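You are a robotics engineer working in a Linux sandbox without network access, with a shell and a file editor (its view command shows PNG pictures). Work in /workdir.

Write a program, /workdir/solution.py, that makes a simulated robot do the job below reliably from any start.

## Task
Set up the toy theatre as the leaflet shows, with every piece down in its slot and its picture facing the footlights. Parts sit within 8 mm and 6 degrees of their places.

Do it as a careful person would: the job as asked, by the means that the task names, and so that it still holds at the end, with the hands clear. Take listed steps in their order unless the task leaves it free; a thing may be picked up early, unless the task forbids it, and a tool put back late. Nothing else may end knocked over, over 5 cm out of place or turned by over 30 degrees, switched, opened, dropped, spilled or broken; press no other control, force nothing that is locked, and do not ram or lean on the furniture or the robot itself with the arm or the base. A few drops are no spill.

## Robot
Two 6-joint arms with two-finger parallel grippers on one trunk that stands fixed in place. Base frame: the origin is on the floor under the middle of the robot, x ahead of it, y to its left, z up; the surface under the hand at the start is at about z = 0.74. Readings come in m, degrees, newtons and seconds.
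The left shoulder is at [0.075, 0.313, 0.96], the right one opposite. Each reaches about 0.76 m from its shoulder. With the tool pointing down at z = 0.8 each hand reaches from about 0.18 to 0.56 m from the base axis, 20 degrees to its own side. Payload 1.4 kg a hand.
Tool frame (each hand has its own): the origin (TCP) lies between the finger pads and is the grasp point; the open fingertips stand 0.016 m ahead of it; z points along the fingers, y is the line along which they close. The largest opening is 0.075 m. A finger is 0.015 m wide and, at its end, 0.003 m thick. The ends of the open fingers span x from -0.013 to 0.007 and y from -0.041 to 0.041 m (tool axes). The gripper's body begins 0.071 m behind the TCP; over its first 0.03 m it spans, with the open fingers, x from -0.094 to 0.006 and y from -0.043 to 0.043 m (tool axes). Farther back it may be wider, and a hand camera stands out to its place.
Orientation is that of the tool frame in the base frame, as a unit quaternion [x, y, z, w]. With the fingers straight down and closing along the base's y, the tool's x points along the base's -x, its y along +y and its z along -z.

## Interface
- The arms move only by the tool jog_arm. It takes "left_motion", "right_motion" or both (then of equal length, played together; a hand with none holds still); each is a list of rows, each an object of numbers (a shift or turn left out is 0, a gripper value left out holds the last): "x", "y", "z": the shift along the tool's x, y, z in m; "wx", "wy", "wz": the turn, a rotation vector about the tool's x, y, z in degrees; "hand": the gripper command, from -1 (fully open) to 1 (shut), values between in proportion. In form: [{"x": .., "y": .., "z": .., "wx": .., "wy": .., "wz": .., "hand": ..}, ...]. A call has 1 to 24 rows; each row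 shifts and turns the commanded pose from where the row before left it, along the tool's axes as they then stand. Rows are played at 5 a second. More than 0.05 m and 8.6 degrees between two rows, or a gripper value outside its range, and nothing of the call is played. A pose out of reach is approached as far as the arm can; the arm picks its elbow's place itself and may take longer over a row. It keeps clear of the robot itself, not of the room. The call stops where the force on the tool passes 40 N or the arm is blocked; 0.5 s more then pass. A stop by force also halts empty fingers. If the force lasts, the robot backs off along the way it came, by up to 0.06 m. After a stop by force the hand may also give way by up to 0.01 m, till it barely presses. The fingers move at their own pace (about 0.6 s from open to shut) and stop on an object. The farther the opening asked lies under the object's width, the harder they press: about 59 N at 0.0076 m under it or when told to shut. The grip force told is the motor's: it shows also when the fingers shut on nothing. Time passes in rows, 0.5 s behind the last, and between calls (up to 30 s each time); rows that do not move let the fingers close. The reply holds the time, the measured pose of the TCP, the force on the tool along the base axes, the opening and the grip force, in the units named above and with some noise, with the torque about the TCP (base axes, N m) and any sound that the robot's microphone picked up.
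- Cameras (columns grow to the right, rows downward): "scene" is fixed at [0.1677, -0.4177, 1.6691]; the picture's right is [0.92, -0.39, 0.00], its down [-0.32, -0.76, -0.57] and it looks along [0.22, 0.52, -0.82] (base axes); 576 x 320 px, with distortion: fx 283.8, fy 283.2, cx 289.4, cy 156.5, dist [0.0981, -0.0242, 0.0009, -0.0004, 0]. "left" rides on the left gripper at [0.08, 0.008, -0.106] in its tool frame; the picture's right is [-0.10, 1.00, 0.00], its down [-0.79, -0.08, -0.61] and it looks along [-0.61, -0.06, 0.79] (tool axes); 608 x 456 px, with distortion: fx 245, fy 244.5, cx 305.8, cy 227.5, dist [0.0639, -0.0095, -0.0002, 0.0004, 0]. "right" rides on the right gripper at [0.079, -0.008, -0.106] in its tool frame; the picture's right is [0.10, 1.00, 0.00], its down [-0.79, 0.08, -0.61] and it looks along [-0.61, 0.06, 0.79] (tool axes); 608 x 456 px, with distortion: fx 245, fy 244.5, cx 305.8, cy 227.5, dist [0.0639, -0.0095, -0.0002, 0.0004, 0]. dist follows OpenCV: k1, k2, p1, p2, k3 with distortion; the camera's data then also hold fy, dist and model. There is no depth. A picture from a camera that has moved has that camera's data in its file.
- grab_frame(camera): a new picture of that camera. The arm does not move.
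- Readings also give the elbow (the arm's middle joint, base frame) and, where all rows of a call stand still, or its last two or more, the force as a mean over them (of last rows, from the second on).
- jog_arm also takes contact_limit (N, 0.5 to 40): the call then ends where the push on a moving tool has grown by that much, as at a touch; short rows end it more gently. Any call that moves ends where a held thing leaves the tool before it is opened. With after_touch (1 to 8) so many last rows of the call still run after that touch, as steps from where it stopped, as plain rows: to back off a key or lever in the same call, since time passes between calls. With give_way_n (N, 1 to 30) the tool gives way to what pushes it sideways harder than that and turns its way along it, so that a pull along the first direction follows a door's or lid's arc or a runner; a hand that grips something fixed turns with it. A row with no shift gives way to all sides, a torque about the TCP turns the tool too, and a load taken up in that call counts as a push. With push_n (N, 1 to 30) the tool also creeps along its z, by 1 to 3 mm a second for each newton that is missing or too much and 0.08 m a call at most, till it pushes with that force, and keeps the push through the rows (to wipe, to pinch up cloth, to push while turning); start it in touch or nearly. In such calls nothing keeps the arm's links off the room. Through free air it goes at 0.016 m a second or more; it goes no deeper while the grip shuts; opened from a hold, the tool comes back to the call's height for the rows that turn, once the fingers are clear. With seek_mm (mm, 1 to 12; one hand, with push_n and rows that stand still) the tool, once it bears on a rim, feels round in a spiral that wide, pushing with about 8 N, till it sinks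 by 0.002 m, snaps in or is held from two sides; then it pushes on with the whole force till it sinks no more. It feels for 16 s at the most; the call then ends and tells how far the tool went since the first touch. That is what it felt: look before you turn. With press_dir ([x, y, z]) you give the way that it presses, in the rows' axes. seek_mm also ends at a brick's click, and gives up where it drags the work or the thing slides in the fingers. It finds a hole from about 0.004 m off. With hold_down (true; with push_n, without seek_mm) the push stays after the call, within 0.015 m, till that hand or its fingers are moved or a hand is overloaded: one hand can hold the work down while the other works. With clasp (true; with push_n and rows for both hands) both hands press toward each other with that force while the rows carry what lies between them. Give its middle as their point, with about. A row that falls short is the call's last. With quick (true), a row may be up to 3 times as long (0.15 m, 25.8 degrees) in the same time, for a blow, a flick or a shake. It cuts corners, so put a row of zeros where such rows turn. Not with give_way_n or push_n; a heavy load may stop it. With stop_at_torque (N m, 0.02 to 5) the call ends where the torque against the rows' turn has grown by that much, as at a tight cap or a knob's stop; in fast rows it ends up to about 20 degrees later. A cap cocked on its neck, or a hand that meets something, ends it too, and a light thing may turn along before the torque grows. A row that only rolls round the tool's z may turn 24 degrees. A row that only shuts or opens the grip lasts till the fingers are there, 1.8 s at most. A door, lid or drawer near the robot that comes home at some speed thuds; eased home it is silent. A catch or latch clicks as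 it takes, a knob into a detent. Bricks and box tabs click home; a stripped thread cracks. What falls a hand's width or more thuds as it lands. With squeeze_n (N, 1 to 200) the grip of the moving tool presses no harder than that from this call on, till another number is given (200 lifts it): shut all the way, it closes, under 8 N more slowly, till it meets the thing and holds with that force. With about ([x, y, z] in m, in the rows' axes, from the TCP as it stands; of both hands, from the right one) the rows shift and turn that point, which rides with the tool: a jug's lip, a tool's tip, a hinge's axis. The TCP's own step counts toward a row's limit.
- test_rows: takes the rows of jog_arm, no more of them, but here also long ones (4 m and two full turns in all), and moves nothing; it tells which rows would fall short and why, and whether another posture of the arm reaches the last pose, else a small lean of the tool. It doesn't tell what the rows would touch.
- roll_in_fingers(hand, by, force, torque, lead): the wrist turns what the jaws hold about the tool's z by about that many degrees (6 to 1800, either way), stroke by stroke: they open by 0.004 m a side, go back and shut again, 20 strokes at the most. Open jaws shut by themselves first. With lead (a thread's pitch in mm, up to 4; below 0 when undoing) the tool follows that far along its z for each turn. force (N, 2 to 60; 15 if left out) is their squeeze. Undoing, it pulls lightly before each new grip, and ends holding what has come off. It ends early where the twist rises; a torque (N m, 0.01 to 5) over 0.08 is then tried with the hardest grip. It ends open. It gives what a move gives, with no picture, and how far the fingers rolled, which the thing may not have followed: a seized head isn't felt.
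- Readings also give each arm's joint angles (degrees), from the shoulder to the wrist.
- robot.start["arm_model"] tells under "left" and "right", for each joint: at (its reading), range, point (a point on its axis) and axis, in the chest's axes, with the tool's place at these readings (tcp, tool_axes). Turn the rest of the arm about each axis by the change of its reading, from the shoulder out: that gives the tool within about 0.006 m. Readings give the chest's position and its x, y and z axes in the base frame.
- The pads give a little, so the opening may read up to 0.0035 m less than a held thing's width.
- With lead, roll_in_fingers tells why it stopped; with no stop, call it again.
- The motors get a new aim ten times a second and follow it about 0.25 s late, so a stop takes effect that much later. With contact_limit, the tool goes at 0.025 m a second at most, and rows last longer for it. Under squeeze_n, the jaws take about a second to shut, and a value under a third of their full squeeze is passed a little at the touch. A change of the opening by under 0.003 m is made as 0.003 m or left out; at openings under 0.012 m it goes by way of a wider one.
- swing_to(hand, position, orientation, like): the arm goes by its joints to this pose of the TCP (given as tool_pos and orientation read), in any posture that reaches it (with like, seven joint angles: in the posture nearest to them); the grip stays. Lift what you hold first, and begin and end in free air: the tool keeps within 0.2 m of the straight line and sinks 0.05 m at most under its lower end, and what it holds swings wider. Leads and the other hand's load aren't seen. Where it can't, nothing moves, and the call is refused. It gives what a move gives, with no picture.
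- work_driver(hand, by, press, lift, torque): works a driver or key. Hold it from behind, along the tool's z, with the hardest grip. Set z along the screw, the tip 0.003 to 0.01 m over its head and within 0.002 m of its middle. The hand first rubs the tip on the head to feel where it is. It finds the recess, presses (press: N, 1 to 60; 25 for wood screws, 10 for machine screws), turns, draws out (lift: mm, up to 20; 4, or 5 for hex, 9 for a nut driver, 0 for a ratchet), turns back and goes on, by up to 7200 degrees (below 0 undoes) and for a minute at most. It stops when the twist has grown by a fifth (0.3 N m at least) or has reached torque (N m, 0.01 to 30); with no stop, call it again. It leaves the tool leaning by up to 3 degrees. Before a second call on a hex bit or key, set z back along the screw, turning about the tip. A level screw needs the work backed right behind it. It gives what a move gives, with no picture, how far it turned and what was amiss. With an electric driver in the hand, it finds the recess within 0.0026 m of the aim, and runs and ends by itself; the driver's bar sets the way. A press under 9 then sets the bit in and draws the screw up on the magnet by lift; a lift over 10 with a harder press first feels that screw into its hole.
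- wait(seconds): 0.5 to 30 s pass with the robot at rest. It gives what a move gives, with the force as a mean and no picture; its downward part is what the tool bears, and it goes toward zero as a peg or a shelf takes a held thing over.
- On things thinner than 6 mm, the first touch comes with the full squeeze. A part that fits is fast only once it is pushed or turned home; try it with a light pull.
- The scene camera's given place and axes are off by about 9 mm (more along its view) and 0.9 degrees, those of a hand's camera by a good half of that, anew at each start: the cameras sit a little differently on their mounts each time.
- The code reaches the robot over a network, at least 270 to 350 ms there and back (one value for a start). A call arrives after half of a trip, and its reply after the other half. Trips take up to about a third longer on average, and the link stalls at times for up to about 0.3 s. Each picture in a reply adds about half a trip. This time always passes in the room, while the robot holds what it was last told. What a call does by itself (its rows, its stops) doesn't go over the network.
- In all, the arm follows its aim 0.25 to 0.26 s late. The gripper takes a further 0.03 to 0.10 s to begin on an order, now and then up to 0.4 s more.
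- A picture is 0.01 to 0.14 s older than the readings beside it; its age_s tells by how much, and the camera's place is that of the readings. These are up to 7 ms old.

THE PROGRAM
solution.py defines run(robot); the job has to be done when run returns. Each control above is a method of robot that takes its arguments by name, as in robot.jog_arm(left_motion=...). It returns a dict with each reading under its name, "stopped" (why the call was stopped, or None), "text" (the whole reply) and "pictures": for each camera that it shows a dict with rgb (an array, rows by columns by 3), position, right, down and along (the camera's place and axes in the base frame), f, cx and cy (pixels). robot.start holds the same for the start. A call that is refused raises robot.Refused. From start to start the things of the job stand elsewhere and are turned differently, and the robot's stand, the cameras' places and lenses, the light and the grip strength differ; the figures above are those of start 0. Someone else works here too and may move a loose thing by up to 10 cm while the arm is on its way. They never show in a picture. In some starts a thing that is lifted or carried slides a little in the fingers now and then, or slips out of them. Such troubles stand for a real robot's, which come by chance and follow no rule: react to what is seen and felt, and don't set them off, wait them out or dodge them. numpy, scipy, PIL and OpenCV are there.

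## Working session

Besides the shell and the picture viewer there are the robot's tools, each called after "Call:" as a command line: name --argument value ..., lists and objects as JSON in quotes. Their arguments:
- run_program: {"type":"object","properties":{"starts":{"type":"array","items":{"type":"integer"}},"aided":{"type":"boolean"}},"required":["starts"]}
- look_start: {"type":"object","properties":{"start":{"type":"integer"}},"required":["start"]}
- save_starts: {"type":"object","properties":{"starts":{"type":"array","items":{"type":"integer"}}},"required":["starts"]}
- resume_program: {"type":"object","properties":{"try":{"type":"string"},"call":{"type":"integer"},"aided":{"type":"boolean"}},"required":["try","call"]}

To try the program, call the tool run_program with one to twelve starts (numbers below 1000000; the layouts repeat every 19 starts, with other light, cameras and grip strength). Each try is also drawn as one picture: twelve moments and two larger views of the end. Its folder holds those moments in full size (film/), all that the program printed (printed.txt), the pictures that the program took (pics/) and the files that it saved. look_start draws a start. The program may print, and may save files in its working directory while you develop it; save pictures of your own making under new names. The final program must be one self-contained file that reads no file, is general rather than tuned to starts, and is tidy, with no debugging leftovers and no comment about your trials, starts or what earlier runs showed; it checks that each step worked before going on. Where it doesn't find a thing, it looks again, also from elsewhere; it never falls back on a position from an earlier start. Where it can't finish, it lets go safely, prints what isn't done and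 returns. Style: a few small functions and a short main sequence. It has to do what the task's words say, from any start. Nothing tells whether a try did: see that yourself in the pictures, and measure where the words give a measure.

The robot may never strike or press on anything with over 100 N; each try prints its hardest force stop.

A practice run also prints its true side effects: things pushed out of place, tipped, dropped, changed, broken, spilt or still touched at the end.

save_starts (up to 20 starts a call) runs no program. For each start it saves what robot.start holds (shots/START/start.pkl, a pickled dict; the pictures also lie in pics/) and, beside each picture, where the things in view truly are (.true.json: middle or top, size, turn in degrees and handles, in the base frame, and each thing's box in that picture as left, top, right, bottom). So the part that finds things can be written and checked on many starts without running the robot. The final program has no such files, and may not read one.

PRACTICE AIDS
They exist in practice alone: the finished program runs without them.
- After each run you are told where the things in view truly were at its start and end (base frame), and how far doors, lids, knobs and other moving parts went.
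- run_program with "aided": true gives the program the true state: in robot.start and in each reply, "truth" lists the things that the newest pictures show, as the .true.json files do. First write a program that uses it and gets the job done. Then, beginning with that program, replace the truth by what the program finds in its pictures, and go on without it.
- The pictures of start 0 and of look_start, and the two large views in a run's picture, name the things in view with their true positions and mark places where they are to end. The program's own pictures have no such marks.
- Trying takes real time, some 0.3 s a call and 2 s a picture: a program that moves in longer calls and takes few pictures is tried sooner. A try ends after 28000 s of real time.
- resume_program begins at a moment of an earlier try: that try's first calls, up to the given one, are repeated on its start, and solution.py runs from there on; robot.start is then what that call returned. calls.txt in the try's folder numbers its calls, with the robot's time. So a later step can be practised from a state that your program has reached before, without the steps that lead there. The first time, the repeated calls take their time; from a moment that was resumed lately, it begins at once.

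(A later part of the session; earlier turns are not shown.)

View /workdir/runs/012_start0/film.png

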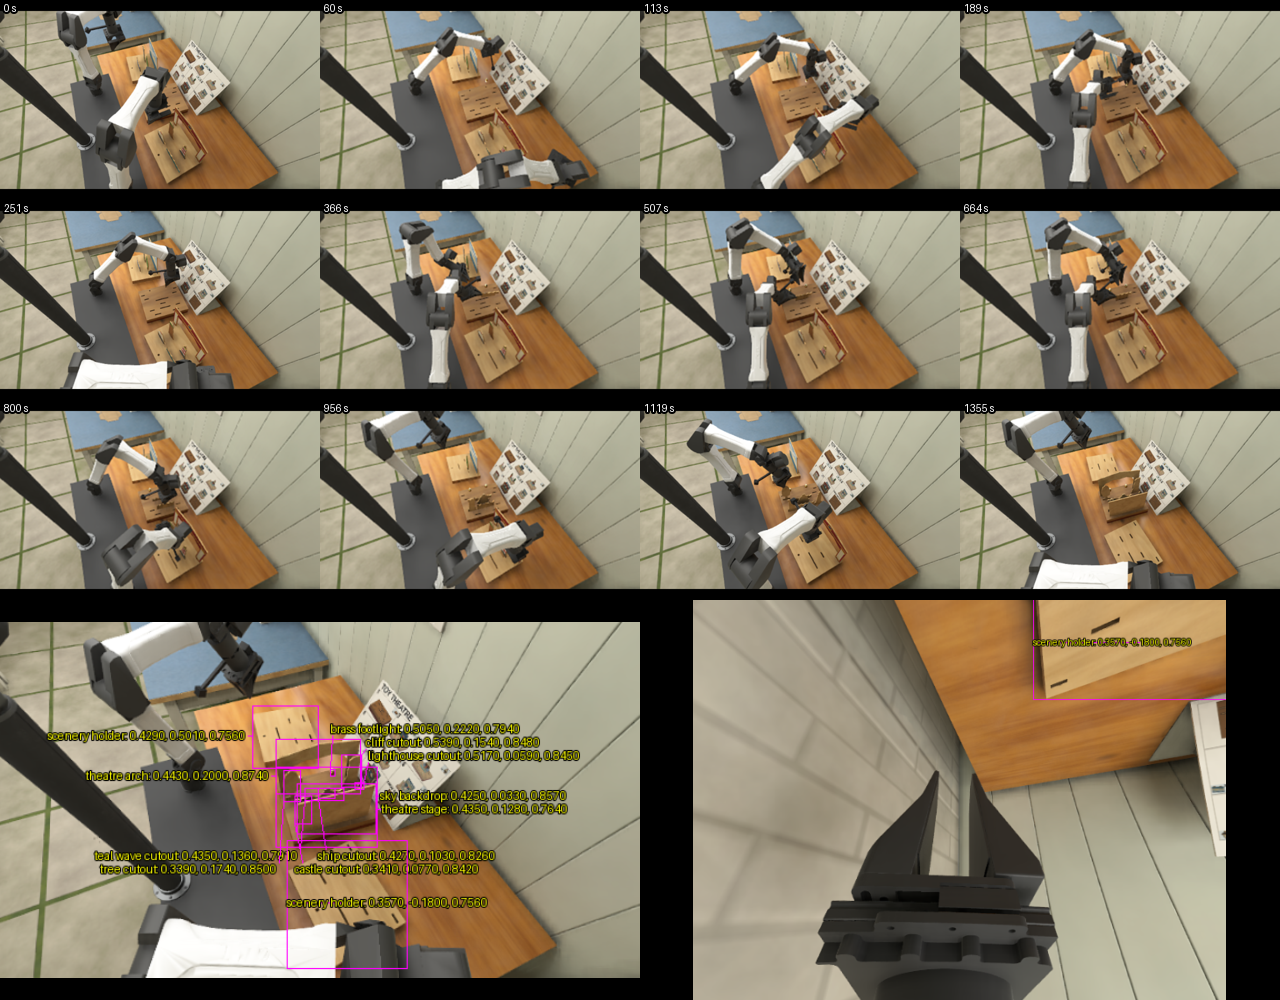

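```bash
cd /workdir && ls runs/012_start0 | head -20; cut -c1-190 runs/012_start0/dev.txt | head -210
```

```text
calls.txt
dev.txt
film
film.png
log.pkl
pics
printed.txt
solution.py
v000_left.jpg
v000_right.jpg
v000_scene.jpg
v002_left.jpg
v004_left.jpg
v006_left.jpg
v009_right.jpg
v011_right.jpg
v013_right.jpg
v015_right.jpg
v017_left.jpg
v019_right.jpg
[0 0s] look scene right h:0.77 teal wa:0.54 leaflet:0.82 LOST stage left holder
[0 0s] look left leaflet:0.55 stage:0.96 left ho:0.94 
[0 0s] look right right h:0.93 stage:0.81 
[2 14s] look left right h:0.93 left ho:0.85 castle:0.58 stage:0.93 leaflet:0.97 
[4 17s] look left  
[6 21s] look left left ho:0.95 right h:0.94 stage:0.98 leaflet:0.71 
[9 27s] look right right h:0.92 left ho:0.88 stage:0.97 leaflet:0.72 
[11 30s] look right right h:0.90 leaflet:0.96 
[13 35s] look right right h:0.93 stage:0.98 left ho:0.73 sky:0.63 leaflet:0.73 
[14 38s] FIND_LAMP  first footlight
[15 38s] look right right h:0.89 leaflet:1.00 
[17 44s] look left left ho:0.91 stage:0.64 leaflet:0.73 
[17 44s]   search_lamp  first footlight  -> True cpu 0.9
[17 44s] FIND_LAMP  second footlight
[19 50s] look right leaflet:0.83 
[21 53s] look left stage:0.96 left ho:0.98 leaflet:0.61 
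[22 53s] look left stage:0.95 left ho:0.98 leaflet:0.61 
[24 60s] look left left ho:0.96 leaflet:0.68 
[25 60s] look left left ho:0.95 leaflet:0.68 
[26 60s] look left left ho:0.95 leaflet:0.69 
[28 65s] look right  
[29 65s] look left left ho:0.96 leaflet:0.73 
[31 70s] look right right h:0.92 
[32 70s] look left left ho:0.97 leaflet:0.66 
[33 70s] look left left ho:0.95 leaflet:0.70 
[36 81s] look right  
[38 85s] look left left ho:0.95 stage:0.91 first f:0.86 leaflet:0.48 
[38 85s]   search_lamp  second footlight  -> False cpu 0.6
[38 85s]   search_lamp  second footlight  -> False cpu 0.7
[39 85s] look left left ho:0.95 stage:0.89 first f:0.89 leaflet:0.61 
[39 85s]   search_lamp  second footlight  -> False cpu 0.6
[39 85s]   search_lamp  second footlight  -> False cpu 0.7
[39 85s] PRINT first footlight: the second footlight was not found
[39 85s] FIND_LAMP  second footlight
[40 85s] look left left ho:0.94 stage:0.90 first f:0.93 leaflet:0.65 
[42 94s] look left left ho:0.91 stage:0.76 first f:0.97 leaflet:0.82 
[44 98s] look right right h:0.95 
[45 98s] look right right h:0.95 stage:0.80 leaflet:0.72 
[45 98s]   search_lamp  second footlight  -> True cpu 0.8
[45 98s]   first_grip  first footlight -> (3.94 left 12) cpu 0.2
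[45 98s]   first_grip  second footlight -> (7.28 right 21) cpu 1.2
[45 98s]   first_grip  first footlight -> (3.75 left 12) cpu 0.2
[45 98s]   first_grip  second footlight -> (7.63 left 21) cpu 1.1
[45 98s]   first_grip  first footlight -> (3.94 left 12) cpu 0.2
[45 98s]   first_grip  second footlight -> (7.28 right 21) cpu 1.3
[45 98s] TAKE  first footlight
[45 98s]   first_grip  first footlight -> (3.94 left 12) cpu 0.2
[45 98s]   grip [ 0. 20.  0.] z [ 0. -1.  0.] y [0. 0. 1.]
[45 98s] GRASP  left first footlight 12
[49 114s] look left stage:0.97 left ho:0.99 first f:0.80 leaflet:0.81 
[51 116s] look left stage:0.93 left ho:0.99 first f:0.82 leaflet:0.79 
[52 119s]   line left miss [ 1.6 -1.3  2.6] [-0.2 -0.3 -0.1] F [-6.0, -0.1, 1.7]
[53 120s]   got [ -0.2   1.3  -1.2  -0.2  -0.3 -80. ] gap 0.0164
[53 120s] HOLD left first footlight [-0. 21.  1.]
[54 122s]   line left miss [ 0.9 -0.8 -0.7] [-0.2  0.   0. ] F [-0.3, -0.2, -2.0]
[54 122s] INSERT  left first footlight stage [ -60. -100.    0.]
[57 132s] look left stage:0.76 left ho:0.87 leaflet:0.65 first f:0.44  grip[-0. -0.  0. -0. -0.  0.] seat[-2.3 41.2 -0.4 -0.2 20.2 -0.8]
[60 143s] look right stage:0.94  grip[-0. -0.  0. -0. -0.  0.] seat[-2.3 41.2 -0.4 -0.2 20.2 -0.8]
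[62 145s] look right stage:0.94 left ho:0.88 first f:0.63  grip[ 0.3 -0.  -1.8 -0.1 -7.3  0. ] seat[ 0.6 21.1 -1.7  7.3 19.8 -0. ]
[63 145s] look left stage:0.83 leaflet:0.68 first f:0.46  grip[ 0.4 -0.   0.6 -0.1 -6.9  0. ] seat[ 1.4 22.2 -3.8  7.  19.6  0.2]
[64 150s]   line left miss [ 1.5 -0.9  9.8] [ 0.4  0.2 -0.3] F [3.9, 0.3, 6.7]
[65 150s] look right left ho:0.87 stage:1.00  grip[ 0.4 -0.   0.5 -0.1 -6.9  0. ] seat[-1.8 13.7 -0.7  0.2 20.2 -0.4]
[65 150s]   raised first footlight [509. 217. 802.] [508. 218. 788.] -> 0.0137 cpu 0.0
[65 150s]   raised first footlight [509. 217. 802.] [508. 218. 788.] -> 0.0137 cpu 0.0
[66 152s]   line left miss [ 2.6 -0.3 -1.9] [0.3 0.2 0.1] F [-0.1, 0.4, -1.4]
[67 152s] look right stage:0.92 left ho:0.89 first f:0.77  grip[ 0.5 -0.1  0.1 -0.2 -7.6 -0. ] seat[-4.2 19.5 -1.3  1.  20.1 -0.8]
[68 152s] look left stage:0.85 left ho:0.98 leaflet:0.95 first f:0.46  grip[-0.5 -0.1  0.3 -0.2 -7.7 -0. ] seat[-4.5 19.2 -1.5  1.  20.3 -0.6]
[69 156s]   line left miss [ 2.1 -1.7  8.8] [0.4 0.4 0.2] F [1.0, 0.3, 4.5]
[70 156s] look right stage:0.93 left ho:0.90  grip[-0.5 -0.1  0.2 -0.2 -7.7 -0. ] seat[-2.4 12.7 -1.6  0.4 19.8 -0.4]
[70 156s]   raised first footlight [510. 216. 801.] [508. 218. 788.] -> 0.0127 cpu 0.0
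[70 156s]   raised first footlight [510. 216. 801.] [508. 218. 788.] -> 0.0127 cpu 0.0
[71 158s]   line left miss [ 4.  -0.5 -0.4] [ 0.3  0.1 -0. ] F [0.0, 0.2, -2.7]
[72 158s] look right stage:0.94  grip[-0.5 -0.1  0.2 -0.2 -7.8 -0. ] seat[-6.5 21.6 -1.7  0.5 19.8 -0.7]
[73 158s] look left stage:0.84 left ho:1.00 leaflet:0.41 first f:0.44  grip[-0.5 -0.1  0.2 -0.2 -7.8 -0. ] seat[-6.7 21.6 -2.3  0.6 19.8 -0.7]
[74 162s]   line left miss [ 1.8 -1.4  8.8] [ 0.3  0.2 -0.1] F [1.6, 0.9, 5.9]
[75 162s] look right left ho:0.89 stage:1.00  grip[-0.5 -0.1  0.2 -0.2 -7.8 -0. ] seat[-2.  12.8 -2.7  0.2 20.1 -0.3]
[75 162s]   raised first footlight [509. 215. 801.] [508. 218. 788.] -> 0.0128 cpu 0.0
[75 162s]   raised first footlight [509. 215. 801.] [508. 218. 788.] -> 0.0128 cpu 0.0
[76 164s]   line left miss [ 3.5 -0.6 -0.7] [ 0.1  0.1 -0.1] F [-0.9, 0.8, -2.8]
[77 164s] look right stage:0.94  grip[-0.5 -0.1  0.2 -0.2 -7.8 -0. ] seat[-5.6 21.3 -3.   0.4 20.1 -0.5]
[78 164s] look left stage:0.86 left ho:1.00 leaflet:0.52 first f:0.58  grip[-0.5 -0.1  0.2 -0.2 -7.8 -0. ] seat[-5.6 21.  -3.2  0.4 20.2 -0.5]
[79 169s]   line left miss [ 2.1 -0.   8.9] [0.5 0.1 0.2] F [-1.1, -0.2, 5.7]
[80 169s] look right stage:0.91 left ho:0.87  grip[-0.5 -0.1  0.2 -0.2 -7.8 -0. ] seat[-2.3 12.9  1.7  0.1 19.7 -0.5]
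[80 169s]   raised first footlight [510. 220. 801.] [508. 218. 788.] -> 0.0129 cpu 0.0
[80 169s]   raised first footlight [510. 220. 801.] [508. 218. 788.] -> 0.0129 cpu 0.0
[81 171s]   line left miss [ 3.5 -1.3  0. ] [ 0.4  0.2 -0. ] F [0.0, -1.2, -0.6]
[82 171s] look right stage:0.94  grip[-0.5 -0.1  0.2 -0.2 -7.8 -0. ] seat[-6.1 22.   0.8  0.3 19.7 -0.9]
[83 171s] look left stage:0.85 left ho:0.98 leaflet:0.36 first f:0.44  grip[-0.5 -0.1  0.2 -0.2 -7.8 -0. ] seat[-6.3 21.8 -1.4  0.4 19.4 -0.8]
[84 175s]   line left miss [-0.2  0.1  8.6] [ 0.1 -0.1 -0.2] F [-1.3, -0.1, 4.7]
[85 175s] look right stage:0.90 left ho:0.88  grip[-0.5 -0.1  0.2 -0.2 -7.8 -0. ] seat[ 1.7 12.7  0.1 -0.1 20.1 -0.1]
[85 175s]   raised first footlight [506. 218. 801.] [508. 218. 788.] -> 0.0127 cpu 0.0
[85 175s]   raised first footlight [506. 218. 801.] [508. 218. 788.] -> 0.0127 cpu 0.0
[86 177s]   line left miss [ 3.6 -0.7 -1.8] [0.3 0.1 0.1] F [-0.1, -0.2, -2.1]
[87 177s] look right stage:0.93 first f:0.91  grip[-0.5 -0.1  0.2 -0.2 -7.7 -0. ] seat[-2.1 20.2 -0.2 -0.1 20.  -0.4]
[88 177s] look left stage:0.84 left ho:1.00 leaflet:0.97 first f:0.46  grip[-0.8 -0.1  0.4 -0.2 -7.8 -0. ] seat[-2.3 20.2 -0.9  0.1 20.1 -0.3]
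[89 181s]   line left miss [0.7 0.1 9. ] [0.1 0.1 0.2] F [0.3, -0.1, 6.0]
[90 181s] look right stage:0.91 left ho:0.90  grip[-0.7 -0.1  0.3 -0.2 -7.8 -0. ] seat[-2.2 13.   0.2  0.1 19.8 -0. ]
[90 181s]   raised first footlight [510. 218. 801.] [508. 218. 788.] -> 0.013 cpu 0.0
[90 181s]   raised first footlight [510. 218. 801.] [508. 218. 788.] -> 0.013 cpu 0.0
[91 183s]   line left miss [ 3.3 -0.5 -1. ] [0.3 0.1 0.1] F [-0.6, -0.4, -2.0]
[92 183s] look right stage:0.94  grip[-0.7 -0.1  0.3 -0.2 -7.8 -0. ] seat[-5.7 21.   0.   0.2 19.7 -0.3]
[93 183s] look left stage:0.85 left ho:0.98 leaflet:0.95 first f:0.42  grip[-0.7 -0.1  0.3 -0.2 -7.8 -0. ] seat[-5.8 20.8 -1.4  0.3 19.6 -0.3]
[94 187s]   line left miss [0.7 0.7 8.4] [ 0.1 -0.1  0.1] F [1.6, -0.8, 5.6]
[95 187s] look right stage:0.97 left ho:0.88  grip[-0.7 -0.1  0.3 -0.2 -7.8 -0. ] seat[-0.6 12.4 -2.2 -0.1 19.9 -0. ]
[95 187s]   raised first footlight [508. 216. 800.] [508. 218. 788.] -> 0.0124 cpu 0.0
[95 187s]   raised first footlight [508. 216. 800.] [508. 218. 788.] -> 0.0124 cpu 0.0
[96 189s]   line left miss [4.7 0.2 0.8] [ 0.2  0.1 -0.1] F [-1.4, -0.5, -2.5]
[97 189s] look right stage:0.92  grip[-0.7 -0.1  0.3 -0.2 -7.8 -0. ] seat[-5.4 22.8 -1.6 -0.  20.  -0.3]
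[98 189s] look left stage:0.98 left ho:0.98 leaflet:0.91 first f:0.45  grip[-0.7 -0.1  0.3 -0.2 -7.8 -0. ] seat[-5.6 22.5 -1.5  0.1 20.2 -0.3]
[99 193s]   line left miss [ 1.5 -0.2  8.3] [0.5 0.2 0.5] F [1.7, -0.1, 5.4]
[100 193s] look right stage:0.89 left ho:0.88  grip[-0.7 -0.1  0.3 -0.2 -7.8 -0. ] seat[-1.7 12.3  2.9  0.2 19.4 -0.4]
[100 193s]   raised first footlight [510. 221. 800.] [508. 218. 788.] -> 0.0123 cpu 0.0
[100 193s]   raised first footlight [510. 221. 800.] [508. 218. 788.] -> 0.0123 cpu 0.0
[101 196s]   line left miss [ 2.6 -1.  -1.4] [0.2 0.1 0.2] F [1.4, 0.2, -2.8]
[101 196s] PRINT first footlight: the first footlight does not go into its slot
[102 196s] INSERT  left first footlight stage [ -60. -100.    0.]
[106 213s] look left stage:0.98 second :0.85 left ho:1.00 leaflet:0.88 first f:0.74  grip[-0.3 -0.2  0.8 -0.4 -8.5 -0. ] seat[-19.2  43.7  -0.2  -2.7 -90.4  -2.6]
[107 213s] look right right h:0.89 leaflet:0.97  grip[-0.3 -0.2  0.8 -0.4 -8.5 -0. ] seat[-19.2  43.7  -0.2  -2.6 -90.4  -2.6]
[109 217s] look right right h:0.88 leaflet:0.95  grip[-0.3 -0.2  0.8 -0.4 -8.5 -0. ] seat[  5.9  18.3   1.3   0.5 -90.    0.6]
[110 217s] look left   grip[-0.3 -0.2  0.8 -0.4 -8.5 -0. ] seat[  5.9  18.5   0.8   0.6 -90.    0.6]
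[111 217s] look scene right h:0.75 teal wa:0.25 ship:0.60 stage:0.72 left ho:0.49 leaflet:0.78  grip[-0.3 -0.2  0.8 -0.4 -8.5 -0. ] seat[  5.9  18.5   0.8   0.6 -90.    0.6]
[112 221s]   line left miss [-0.2  0.4 10. ] [-0.1  0.3 -0. ] F [3.7, -1.0, 6.8]
[113 221s] look right right h:0.88 leaflet:0.97  grip[-0.3 -0.2  0.8 -0.4 -8.5 -0. ] seat[  0.4  14.    0.4   0.1 -90.    0.4]
[113 221s]   raised first footlight [507. 219. 802.] [507. 218. 788.] -> 0.014 cpu 0.0
[113 221s]   raised first footlight [507. 219. 802.] [507. 218. 788.] -> 0.014 cpu 0.0
[114 223s]   line left miss [0.5 0.5 0.1] [0.1 0.4 0.1] F [-6.1, 0.9, -1.8]
[115 223s] look right right h:0.88 leaflet:0.95  grip[-0.3 -0.2  0.8 -0.4 -8.5 -0. ] seat[  0.1  22.1   1.    0.4 -90.1   0.7]
[116 223s] look left   grip[-0.3 -0.2  0.8 -0.4 -8.5 -0. ] seat[ -0.6  22.9  -0.1   0.4 -90.1   0.6]
[117 223s] look scene right h:0.74 teal wa:0.20 stage:0.75 left ho:0.53 leaflet:0.83  grip[-0.3 -0.2  0.8 -0.4 -8.5 -0. ] seat[ -0.6  22.9  -0.1   0.4 -90.1   0.6]
[118 228s]   line left miss [-1.1  1.2  9.8] [ 0.1  0.5 -0.1] F [2.6, -1.2, 5.6]
[119 228s] look right right h:0.88 leaflet:0.99  grip[-0.3 -0.2  0.8 -0.4 -8.5 -0. ] seat[  1.4  13.9   1.1   0.4 -89.9   0.4]
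[119 228s]   raised first footlight [506. 219. 802.] [507. 218. 788.] -> 0.0139 cpu 0.0
[119 228s]   raised first footlight [506. 219. 802.] [507. 218. 788.] -> 0.0139 cpu 0.0
[120 230s]   line left miss [ 0.4  0.  -1.1] [-0.1  0.2  0.1] F [2.9, -0.7, -1.8]
[121 230s] look right right h:0.88 leaflet:0.95  grip[-0.3 -0.2  0.8 -0.4 -8.5 -0. ] seat[  1.1  20.9   1.2   0.5 -90.    0.6]
[122 230s] look left   grip[-0.3 -0.2  0.8 -0.4 -8.5 -0. ] seat[  0.6  20.7   0.5   0.5 -90.    0.5]
[123 230s] look scene right h:0.73 teal wa:0.10 stage:0.70 left ho:0.52 leaflet:0.80  grip[-0.3 -0.2  0.8 -0.4 -8.5 -0. ] seat[  0.6  20.7   0.5   0.5 -90.    0.5]
[124 234s]   line left miss [-1.7  1.1  9.8] [-0.   0.5 -0.1] F [3.8, -0.4, 6.5]
[125 234s] look right right h:0.89 leaflet:0.96  grip[-0.3 -0.2  0.8 -0.4 -8.5 -0. ] seat[  2.   13.8  -0.5   0.3 -89.9   0.5]
[125 234s]   raised first footlight [505. 218. 802.] [507. 218. 788.] -> 0.0138 cpu 0.0
[125 234s]   raised first footlight [505. 218. 802.] [507. 218. 788.] -> 0.0138 cpu 0.0
[126 236s]   line left miss [ 1.3  1.8 -0.2] [-0.1  0.2 -0.1] F [9.8, -2.9, -0.6]
[127 236s] look right right h:0.88 leaflet:0.95  grip[-0.3 -0.2  0.8 -0.4 -8.5 -0. ] seat[  1.   21.8   1.4   0.3 -89.8   0.7]
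[128 236s] look left   grip[-0.3 -0.2  0.8 -0.4 -8.5 -0. ] seat[  1.   21.9  -0.5   0.4 -89.9   0.6]
[129 236s] look scene right h:0.74 teal wa:0.10 stage:0.70 left ho:0.52 leaflet:0.81  grip[-0.3 -0.2  0.8 -0.4 -8.5 -0. ] seat[  1.   21.9  -0.5   0.4 -89.9   0.6]
[130 241s]   line left miss [-1.2  0.2 10. ] [0.1 0.3 0.1] F [2.8, -2.3, 5.9]
[131 241s] look right right h:0.89 leaflet:0.93  grip[-0.3 -0.2  0.8 -0.4 -8.5 -0. ] seat[  1.4  14.    1.5   0.3 -90.2   0.2]
[131 241s]   raised first footlight [506. 220. 802.] [507. 218. 788.] -> 0.014 cpu 0.0
[131 241s]   raised first footlight [506. 220. 802.] [507. 218. 788.] -> 0.014 cpu 0.0
[132 243s]   line left miss [ 0.  -0.5 -3.7] [0.  0.2 0.1] F [5.4, -0.8, -1.9]
[133 243s] look right right h:0.88 leaflet:0.96  grip[-0.3 -0.2  0.8 -0.4 -8.5 -0. ] seat[  1.4  18.3   1.1   0.4 -90.3   0.3]
[134 243s] look left   grip[-0.3 -0.2  0.8 -0.4 -8.5 -0. ] seat[  1.3  18.4   0.4   0.5 -90.2   0.4]
[135 243s] look scene right h:0.74 teal wa:0.13 stage:0.72 left ho:0.51 leaflet:0.79  grip[-0.3 -0.2  0.8 -0.4 -8.5 -0. ] seat[  1.3  18.4   0.4   0.5 -90.2   0.4]
[136 247s]   line left miss [ 1.5  0.2 10.2] [-0.1 -0.  -0.2] F [7.1, -0.7, 6.0]
[137 247s] look right right h:0.88 leaflet:0.96  grip[-0.3 -0.2  0.8 -0.4 -8.5 -0. ] seat[  0.   14.2   0.4  -0.1 -89.8  -0. ]
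[137 247s]   raised first footlight [507. 219. 802.] [507. 218. 788.] -> 0.0142 cpu 0.0
[137 247s]   raised first footlight [507. 219. 802.] [507. 218. 788.] -> 0.0142 cpu 0.0
[138 249s]   line left miss [-3.   0.2 -3.3] [-0.   0.9 -0. ] F [-2.2, 0.7, -1.9]
[139 249s] look right right h:0.88 leaflet:1.00  grip[-0.3 -0.2  0.8 -0.4 -8.5 -0. ] seat[  3.3  18.8   0.4   0.5 -89.7   0.8]
[140 249s] look left   grip[-0.3 -0.2  0.8 -0.4 -8.5 -0. ] seat[  2.6  19.7   0.3   0.6 -89.8   0.7]
[141 249s] look scene right h:0.75 teal wa:0.10 stage:0.74 left ho:0.51 leaflet:0.76  grip[-0.3 -0.2  0.8 -0.4 -8.5 -0. ] seat[  2.6  19.7   0.3   0.6 -89.8   0.7]
[142 253s]   line left miss [-1.5  0.7 10. ] [-0.   0.2  0.3] F [7.2, -0.8, 6.7]
[143 253s] look right right h:0.89 leaflet:1.00  grip[-0.3 -0.2  0.8 -0.4 -8.5 -0. ] seat[  0.1  14.    0.6   0.  -90.3   0.2]
[143 253s]   raised first footlight [507. 219. 802.] [507. 218. 788.] -> 0.014 cpu 0.0
[143 253s]   raised first footlight [507. 219. 802.] [507. 218. 788.] -> 0.014 cpu 0.0
[144 256s]   line left miss [-0.3  0.7 -1.1] [ 0.   0.4 -0.1] F [3.7, -0.7, -0.1]
[145 256s] look right right h:0.89 leaflet:1.00  grip[-0.3 -0.2  0.8 -0.4 -8.5 -0. ] seat[  0.6  21.    1.2   0.3 -90.2   0.5]
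[146 256s] look left   grip[-0.3 -0.2  0.8 -0.4 -8.5 -0. ] seat[  0.5  21.    0.9   0.3 -90.2   0.5]
[147 256s] look scene right h:0.74 teal wa:0.10 stage:0.72 left ho:0.50 leaflet:0.78  grip[-0.3 -0.2  0.8 -0.4 -8.5 -0. ] seat[  0.5  21.    0.9   0.3 -90.2   0.5]
[148 260s]   line left miss [-0.1 -0.4 10.2] [ 0.  -0.1 -0.2] F [-1.2, 0.0, 3.3]
[149 260s] look right right h:0.89 leaflet:0.99  grip[-0.3 -0.2  0.8 -0.4 -8.5 -0. ] seat[  0.   14.2  -3.5  -0.1 -89.8  -0.2]
[149 260s]   raised first footlight [507. 215. 802.] [507. 218. 788.] -> 0.0142 cpu 0.0
[149 260s]   raised first footlight [507. 215. 802.] [507. 218. 788.] -> 0.0142 cpu 0.0
[150 262s]   line left miss [-0.6  2.4 -0.7] [ 0.   0.6 -0.2] F [-2.3, -0.3, -2.7]
[151 262s] look right right h:0.89 leaflet:0.99  grip[-0.3 -0.2  0.8 -0.4 -8.5 -0. ] seat[  1.   21.3  -1.1   0.4 -89.6   0.4]
[152 262s] look left   grip[-0.3 -0.2  0.8 -0.4 -8.5 -0. ] seat[  0.8  21.4  -2.6   0.4 -89.7   0.3]
[153 262s] look scene right h:0.76 teal wa:0.27 stage:0.71 left ho:0.50 leaflet:0.78  grip[-0.3 -0.2  0.8 -0.4 -8.5 -0. ] seat[  0.8  21.4  -2.6   0.4 -89.7   0.3]
[154 267s]   line left miss [-3.7  0.9  1.2] [0.1 0.8 0.1] F [-3.9, 0.2, 0.8]
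[155 267s] look right right h:0.79  grip[-0.3 -0.2  0.8 -0.4 -8.5 -0. ] seat[  4.1   5.2   3.6   0.6 -90.1   0.7]
[155 267s]   raised first footlight [504. 222. 793.] [507. 218. 788.] -> 0.00525 cpu 0.0
[156 269s]   line left miss [-3.7  1.5  5.4] [0.2 0.9 0.1] F [-2.7, 1.6, 3.4]
[156 269s]   raised first footlight [503. 220. 792.] [507. 218. 788.] -> 0.00442 cpu 0.0
[158 272s]   line left miss [ 1.4  0.8 -1.9] [0.  0.4 0. ] F [-5.2, 0.6, -1.5]
[158 272s] CHECK_SLOT  first footlight stage [ -60. -100.    0.]
[159 272s] look right right h:0.89 leaflet:1.00 
[160 272s] look scene right h:0.75 teal wa:0.17 stage:0.72 left ho:0.52 leaflet:0.79 
[162 279s] look left left ho:0.89 stage:0.68 leaflet:0.74 
[162 279s]   raised first footlight [ -60. -100.    0.] [ -60. -100.    0.] -> 0.000341 cpu 0.0
[162 279s] TAKE  second footlight
[162 279s]   first_grip  second footlight -> (7.31 right 21) cpu 0.9
[162 279s]   grip [ 8. 28.  0.] z [-0.64 -0.77  0.  ] y [0. 0. 1.]
[162 279s] GRASP  right second footlight 21
[165 288s] look right right h:0.90 stage:0.88 second :0.72 leaflet:0.75 
[167 291s] look right right h:0.93 stage:0.85 second :0.73 leaflet:0.76 
[168 295s]   line right miss [ 1.5 -0.8  4.8] [ 0.5 -0.5 -0.3] F [-6.9, -2.3, 1.3]
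[169 296s]   got [-6.6  7.5 -0.1 45.2 -0.4 53.4] gap 0.012
[169 296s] HOLD right second footlight [ 3. 33.  8.]
[170 298s]   line right miss [-2.5 -1.6 -6.5] [-0.4 -0.   0.4] F [-0.3, -0.5, -1.3]
[170 298s] INSERT  right second footlight stage [  60. -100.    0.]
[175 316s] look right left ho:0.72 castle:0.39 tree:0.59 stage:0.74 first f:0.50 leaflet:0.50 second :0.79  grip[ 0.8 -0.1  0.4 -0.2  0.1  0.1] seat[-13.6  47.3   8.8   2.  129.6  -5. ]
[177 322s] look left stage:0.71 left ho:0.80 leaflet:0.59 second :0.62  grip[-0.1 -0.4 -0.3 -0.5 -1.7  0.5] seat[-13.1  45.9   7.9   2.5 129.7  -2.7]
[179 325s] look left stage:0.69 first f:0.54 left ho:0.79 sky:0.65 leaflet:0.49 second :0.70  grip[-0.3 -0.4  0.4 -0.6 -1.   0.5] seat[  0.3  23.9   0.1   0.1 129.8  -0.8]
[180 325s] look right stage:0.62 first f:0.38 left ho:0.70 castle:0.16 leaflet:0.72 second :0.76  grip[ 0.9 -0.4  0.6 -0.7 -0.6  0.5] seat[ -2.2  23.1  -1.    0.5 129.6  -1. ]
[181 329s]   line right miss [ 0.3 -0.3  0.1] [ 0.1  0.2 -0.1] F [0.5, -0.2, 1.4]
[182 329s] look left stage:0.74 left ho:0.82 leaflet:0.31 second :0.77  grip[ 0.6 -0.4  0.  -0.6 -0.3  0.5] seat[ -0.1   2.6  -0.3   0.1 130.    0. ]
[182 329s]   raised second footlight [388. 230. 791.] [388. 230. 788.] -> 0.00259 cpu 0.0
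[183 331s]   line right miss [ 1.4 -0.5  1.9] [0.2 0.2 0.1] F [0.0, 1.7, 2.2]
[183 331s]   raised second footlight [389. 230. 789.] [388. 230. 788.] -> 0.000876 cpu 0.0
[185 335s]   line right miss [ 0.3 -0.8 -6.1] [0.1 0.7 0.2] F [4.1, 6.6, -1.0]
[185 335s] CHECK_SLOT  second footlight stage [  60. -100.    0.]
```

```bash
cd /workdir && cut -c1-170 runs/012_start0/dev.txt | sed -n '211,290p' | grep -v raised
```

```text
[186 335s] look left stage:0.80 first f:0.58 left ho:0.83 leaflet:0.55 
[186 335s] TAKE  teal wave
[186 335s]   first_grip  teal wave -> (5.85 right 21) cpu 0.1
[186 335s]   grip [52. 26.  0.] z [-0.64 -0.77  0.  ] y [-0. -0. -1.]
[186 335s] GRASP  right teal wave 21
[190 346s] look right right h:0.86 
[192 348s] look right right h:0.87 teal wa:0.63 
[193 351s]   line right miss [-0.4  1.9 -0.9] [ 0.1  0.3 -0.2] F [0.1, 0.5, 1.0]
[194 352s]   got [1.3 0.  2.6 0.  0.6 0. ] gap 0.0043
[194 352s] HOLD right teal wave [49. 25.  0.]
[195 355s]   line right miss [-1.5  1.  -2.6] [-0.1 -0.1 -0.1] F [0.5, -1.6, -2.9]
[195 355s] INSERT  right teal wave stage [ 0. -8.  0.]
[199 368s] look right stage:0.97 right h:0.89 left ho:0.95 leaflet:0.91  grip[ 0.  0.  0.  0. -0.  0.] seat[-8.9 47.7 -3.  -2.7 -2.3 -1.5]
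[201 375s] look left stage:0.80 right h:0.87 leaflet:0.95 teal wa:0.71  grip[-1.5  0.   0.6 -0.  -0.4  0.1] seat[-9.7 49.6 -3.  -2.6 -2.2 -1.9]
[203 377s] look left stage:0.78 right h:0.90 leaflet:0.95 teal wa:0.90  grip[-1.8 -0.1  0.4  0.2 -0.4  0.3] seat[-1.8 32.2  0.5  0.4  0.  -0.3]
[204 377s] look right stage:0.97 right h:0.90  grip[-1.6 -0.1  0.4  0.3 -0.3  0.3] seat[-1.4 32.1  0.7  0.4  0.  -0.3]
[205 381s]   line right miss [ 2.1  3.8 10.6] [0.8 0.5 0.7] F [-1.4, -2.8, 1.7]
[206 381s] look left stage:0.68 right h:0.89 leaflet:0.95 teal wa:0.94  grip[-1.8 -0.1  0.1  0.5 -0.5  0.6] seat[-2.3 22.7  3.7 -0.5  0.1 -0.7]
[207 384s]   line right miss [ 1.4 -0.2 -3.3] [-0.1  0.1 -0.3] F [2.1, 6.8, -0.9]
[208 384s] look left stage:0.63 right h:0.91 leaflet:0.95 teal wa:0.94  grip[-0.2 -0.1 -0.3  0.5 -0.4  0.6] seat[-2.5 24.7  4.  -0.2  0.3 -0.7]
[209 384s] look right right h:0.94 stage:0.98  grip[-1.4 -0.2  0.1  0.6 -0.4  0.6] seat[-2.6 24.2  4.  -0.2  0.2 -0.7]
[210 388s]   line right miss [1.6 2.1 9.2] [0.6 0.4 0.5] F [0.2, 1.6, 2.0]
[211 388s] look left stage:0.69 right h:0.91 leaflet:0.95 teal wa:0.95  grip[-1.7 -0.2  0.8  0.7 -0.5  0.8] seat[-1.2 22.4  2.3 -0.4  0.1 -0.4]
[212 390s]   line right miss [ 1.7  2.2 -0.9] [0.  0.  0.2] F [1.2, 1.7, -1.3]
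[213 390s] look left stage:0.79 right h:0.90 leaflet:0.95 teal wa:0.94  grip[-0.9 -0.2  0.5  0.8 -0.5  1. ] seat[-2.1 27.6  4.7 -0.4  0.1 -0.5]
[214 390s] look right stage:0.94 right h:0.95 cliff:0.65  grip[-1.2 -0.3 -0.2  0.9 -0.4  0.9] seat[-1.8 27.3  5.1 -0.5 -0.  -0.5]
[215 394s]   line right miss [3.1 3.5 9.5] [0.5 0.8 0.4] F [-0.3, 5.9, 3.0]
[216 394s] look left stage:0.70 right h:0.91 leaflet:0.95 teal wa:0.95  grip[-1.6 -0.3  0.   1.  -0.6  1. ] seat[-3.2 22.8  2.4 -0.5  0.  -1. ]
[217 396s]   line right miss [ 1.6  0.4 -0.8] [-0.3  0.  -0.1] F [-1.0, -4.1, -1.7]
[218 396s] look left stage:0.69 right h:0.90 leaflet:0.95 teal wa:0.91  grip[-1.4 -0.3 -0.1  1.1 -0.4  1.2] seat[-4.4 27.9  2.5  0.1  0.  -0.8]
[219 396s] look right stage:0.98 right h:0.95  grip[-2.  -0.3 -0.2  1.2 -0.4  1.2] seat[-4.7 28.3  2.9  0.  -0.  -0.9]
[220 400s]   line right miss [2.4 4.7 9.7] [1.  0.4 0.8] F [-0.6, -0.1, 1.8]
[221 400s] look left stage:0.71 right h:0.89 leaflet:0.95 teal wa:0.97  grip[-3.  -0.4 -0.5  1.3 -0.5  1.3] seat[-3.5 22.5  6.1 -1.  -0.1 -0.5]
[222 402s]   line right miss [ 1.8 -0.5 -1.4] [-0.5 -0.1 -0.3] F [0.5, 3.1, -2.4]
[223 402s] look left stage:0.61 right h:0.89 leaflet:0.95 teal wa:0.95  grip[-1.5 -0.3 -0.5  1.3 -0.4  1.3] seat[-3.5 26.5  5.6 -0.4 -0.1 -0.2]
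[224 402s] look right stage:0.94 right h:0.95  grip[-1.1 -0.3 -0.2  1.3 -0.4  1.3] seat[-3.  26.2  5.5 -0.4 -0.1 -0.2]
[225 407s]   line right miss [2.3 5.1 9.2] [1.  0.2 0.7] F [0.3, -0.9, 2.3]
[226 407s] look left stage:0.68 right h:0.90 leaflet:0.95 teal wa:0.97  grip[-2.5 -0.4 -0.4  1.4 -0.5  1.4] seat[-2.2 22.5  5.  -1.   0.  -0.4]
[227 409s]   line right miss [ 2.2  0.1 -3.4] [-0.   0.  -0.2] F [0.1, 4.5, -1.6]
[228 409s] look left stage:0.71 right h:0.91 leaflet:0.97 teal wa:0.94  grip[-1.4 -0.4  0.3  1.3 -0.4  1.4] seat[-2.8 26.2  5.8 -0.9  0.2 -0.3]
[229 409s] look right stage:0.94 right h:0.97 left ho:1.00  grip[-2.2 -0.4  0.4  1.4 -0.5  1.4] seat[-2.4 26.9  4.9 -0.7  0.2 -0.3]
[230 413s]   line right miss [ 1.7  3.6 10. ] [1.  0.3 1. ] F [-1.0, -1.3, 3.1]
[231 413s] look left stage:0.69 right h:0.92 leaflet:0.95 teal wa:0.98  grip[-2.  -0.4  0.5  1.4 -0.4  1.5] seat[-2.5 22.2  4.7 -1.4  0.  -0.2]
[232 415s]   line right miss [-0.4 -1.3 -5.8] [-0.4 -0.1 -0.4] F [0.4, 1.5, -2.9]
[233 415s] look left stage:0.74 right h:0.91 leaflet:0.97 teal wa:0.97  grip[-1.1 -0.4 -0.4  1.4 -0.4  1.5] seat[-2.  22.3  2.9 -0.7  0.1 -0.1]
[234 415s] look right stage:0.95 right h:0.94  grip[-1.3 -0.3 -0.7  1.4 -0.4  1.6] seat[-2.2 21.7  2.8 -0.7  0.1 -0.1]
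[235 419s]   line right miss [0.8 3.3 8.8] [0.8 0.4 0.6] F [-1.3, -2.7, 1.7]
[236 419s] look left stage:0.71 right h:0.91 leaflet:0.97 teal wa:0.96  grip[-2.4 -0.4 -0.6  1.4 -0.4  1.6] seat[-1.8 22.4  0.5 -1.  -0.  -0.5]
[237 422s]   line right miss [-0.2 -3.1 -6.2] [-0.6 -0.2 -0.6] F [1.0, 0.8, -3.0]
[238 422s] look left stage:0.55 right h:0.91 leaflet:0.97 teal wa:0.97  grip[-1.2 -0.4 -0.7  1.5 -0.4  1.6] seat[-0.9 22.  -2.9  0.   0.1 -0.2]
[239 422s] look right stage:0.94 right h:0.96  grip[-1.4 -0.3 -0.5  1.4 -0.4  1.6] seat[-1.  21.8 -2.9 -0.1  0.1 -0.2]
[240 426s]   line right miss [1.3 2.2 9.1] [0.5 0.4 0. ] F [-1.1, -6.3, 2.2]
[241 426s] look left stage:0.69 right h:0.91 leaflet:0.97 teal wa:0.97  grip[-2.4 -0.4 -0.4  1.5 -0.5  1.6] seat[-2.6 22.5  4.7 -0.2  0.1 -0.5]
[242 428s]   line right miss [ 1.4 -1.5 -2.8] [-0.4 -0.1 -0.2] F [1.8, 8.0, -2.7]
[242 428s] PRINT teal wave: the teal wave does not go into its slot
[243 429s] INSERT  right teal wave stage [ 0. -8.  0.]
[246 434s] look right stage:0.95 right h:0.94 left ho:0.96 leaflet:0.93  grip[-2.9 -0.4 -0.5  1.6 -0.5  1.6] seat[-6.4 48.6  7.3 -3.  -0.7 -1.7]
[248 440s] look left stage:0.82 right h:0.55 leaflet:0.98 teal wa:0.85  grip[-2.2 -0.5 -0.5  1.6 -0.6  1.7] seat[-5.8 48.1  7.2 -2.9 -0.7 -1.8]
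[250 442s] look left stage:0.80 right h:0.53 leaflet:0.95 teal wa:0.92  grip[-1.7 -0.5 -0.8  1.6 -0.5  1.7] seat[-1.5 35.4  3.5 -0.5  0.5 -0. ]
[251 442s] look right stage:0.98 right h:0.94 left ho:1.00  grip[-0.9 -0.5 -1.1  1.5 -0.4  1.7] seat[-0.8 34.5  3.9 -0.6  0.5  0.1]
[252 446s]   line right miss [1.3 2.4 8.7] [0.7 0.6 0.5] F [-1.0, -2.8, 3.5]
[253 446s] look left right h:0.62 arch:0.52 stage:0.66 leaflet:0.95 teal wa:0.95  grip[-1.8 -0.5 -1.3  1.6 -0.5  1.7] seat[-2.6 22.1  2.4 -0.8 -0.  -0.7]
```

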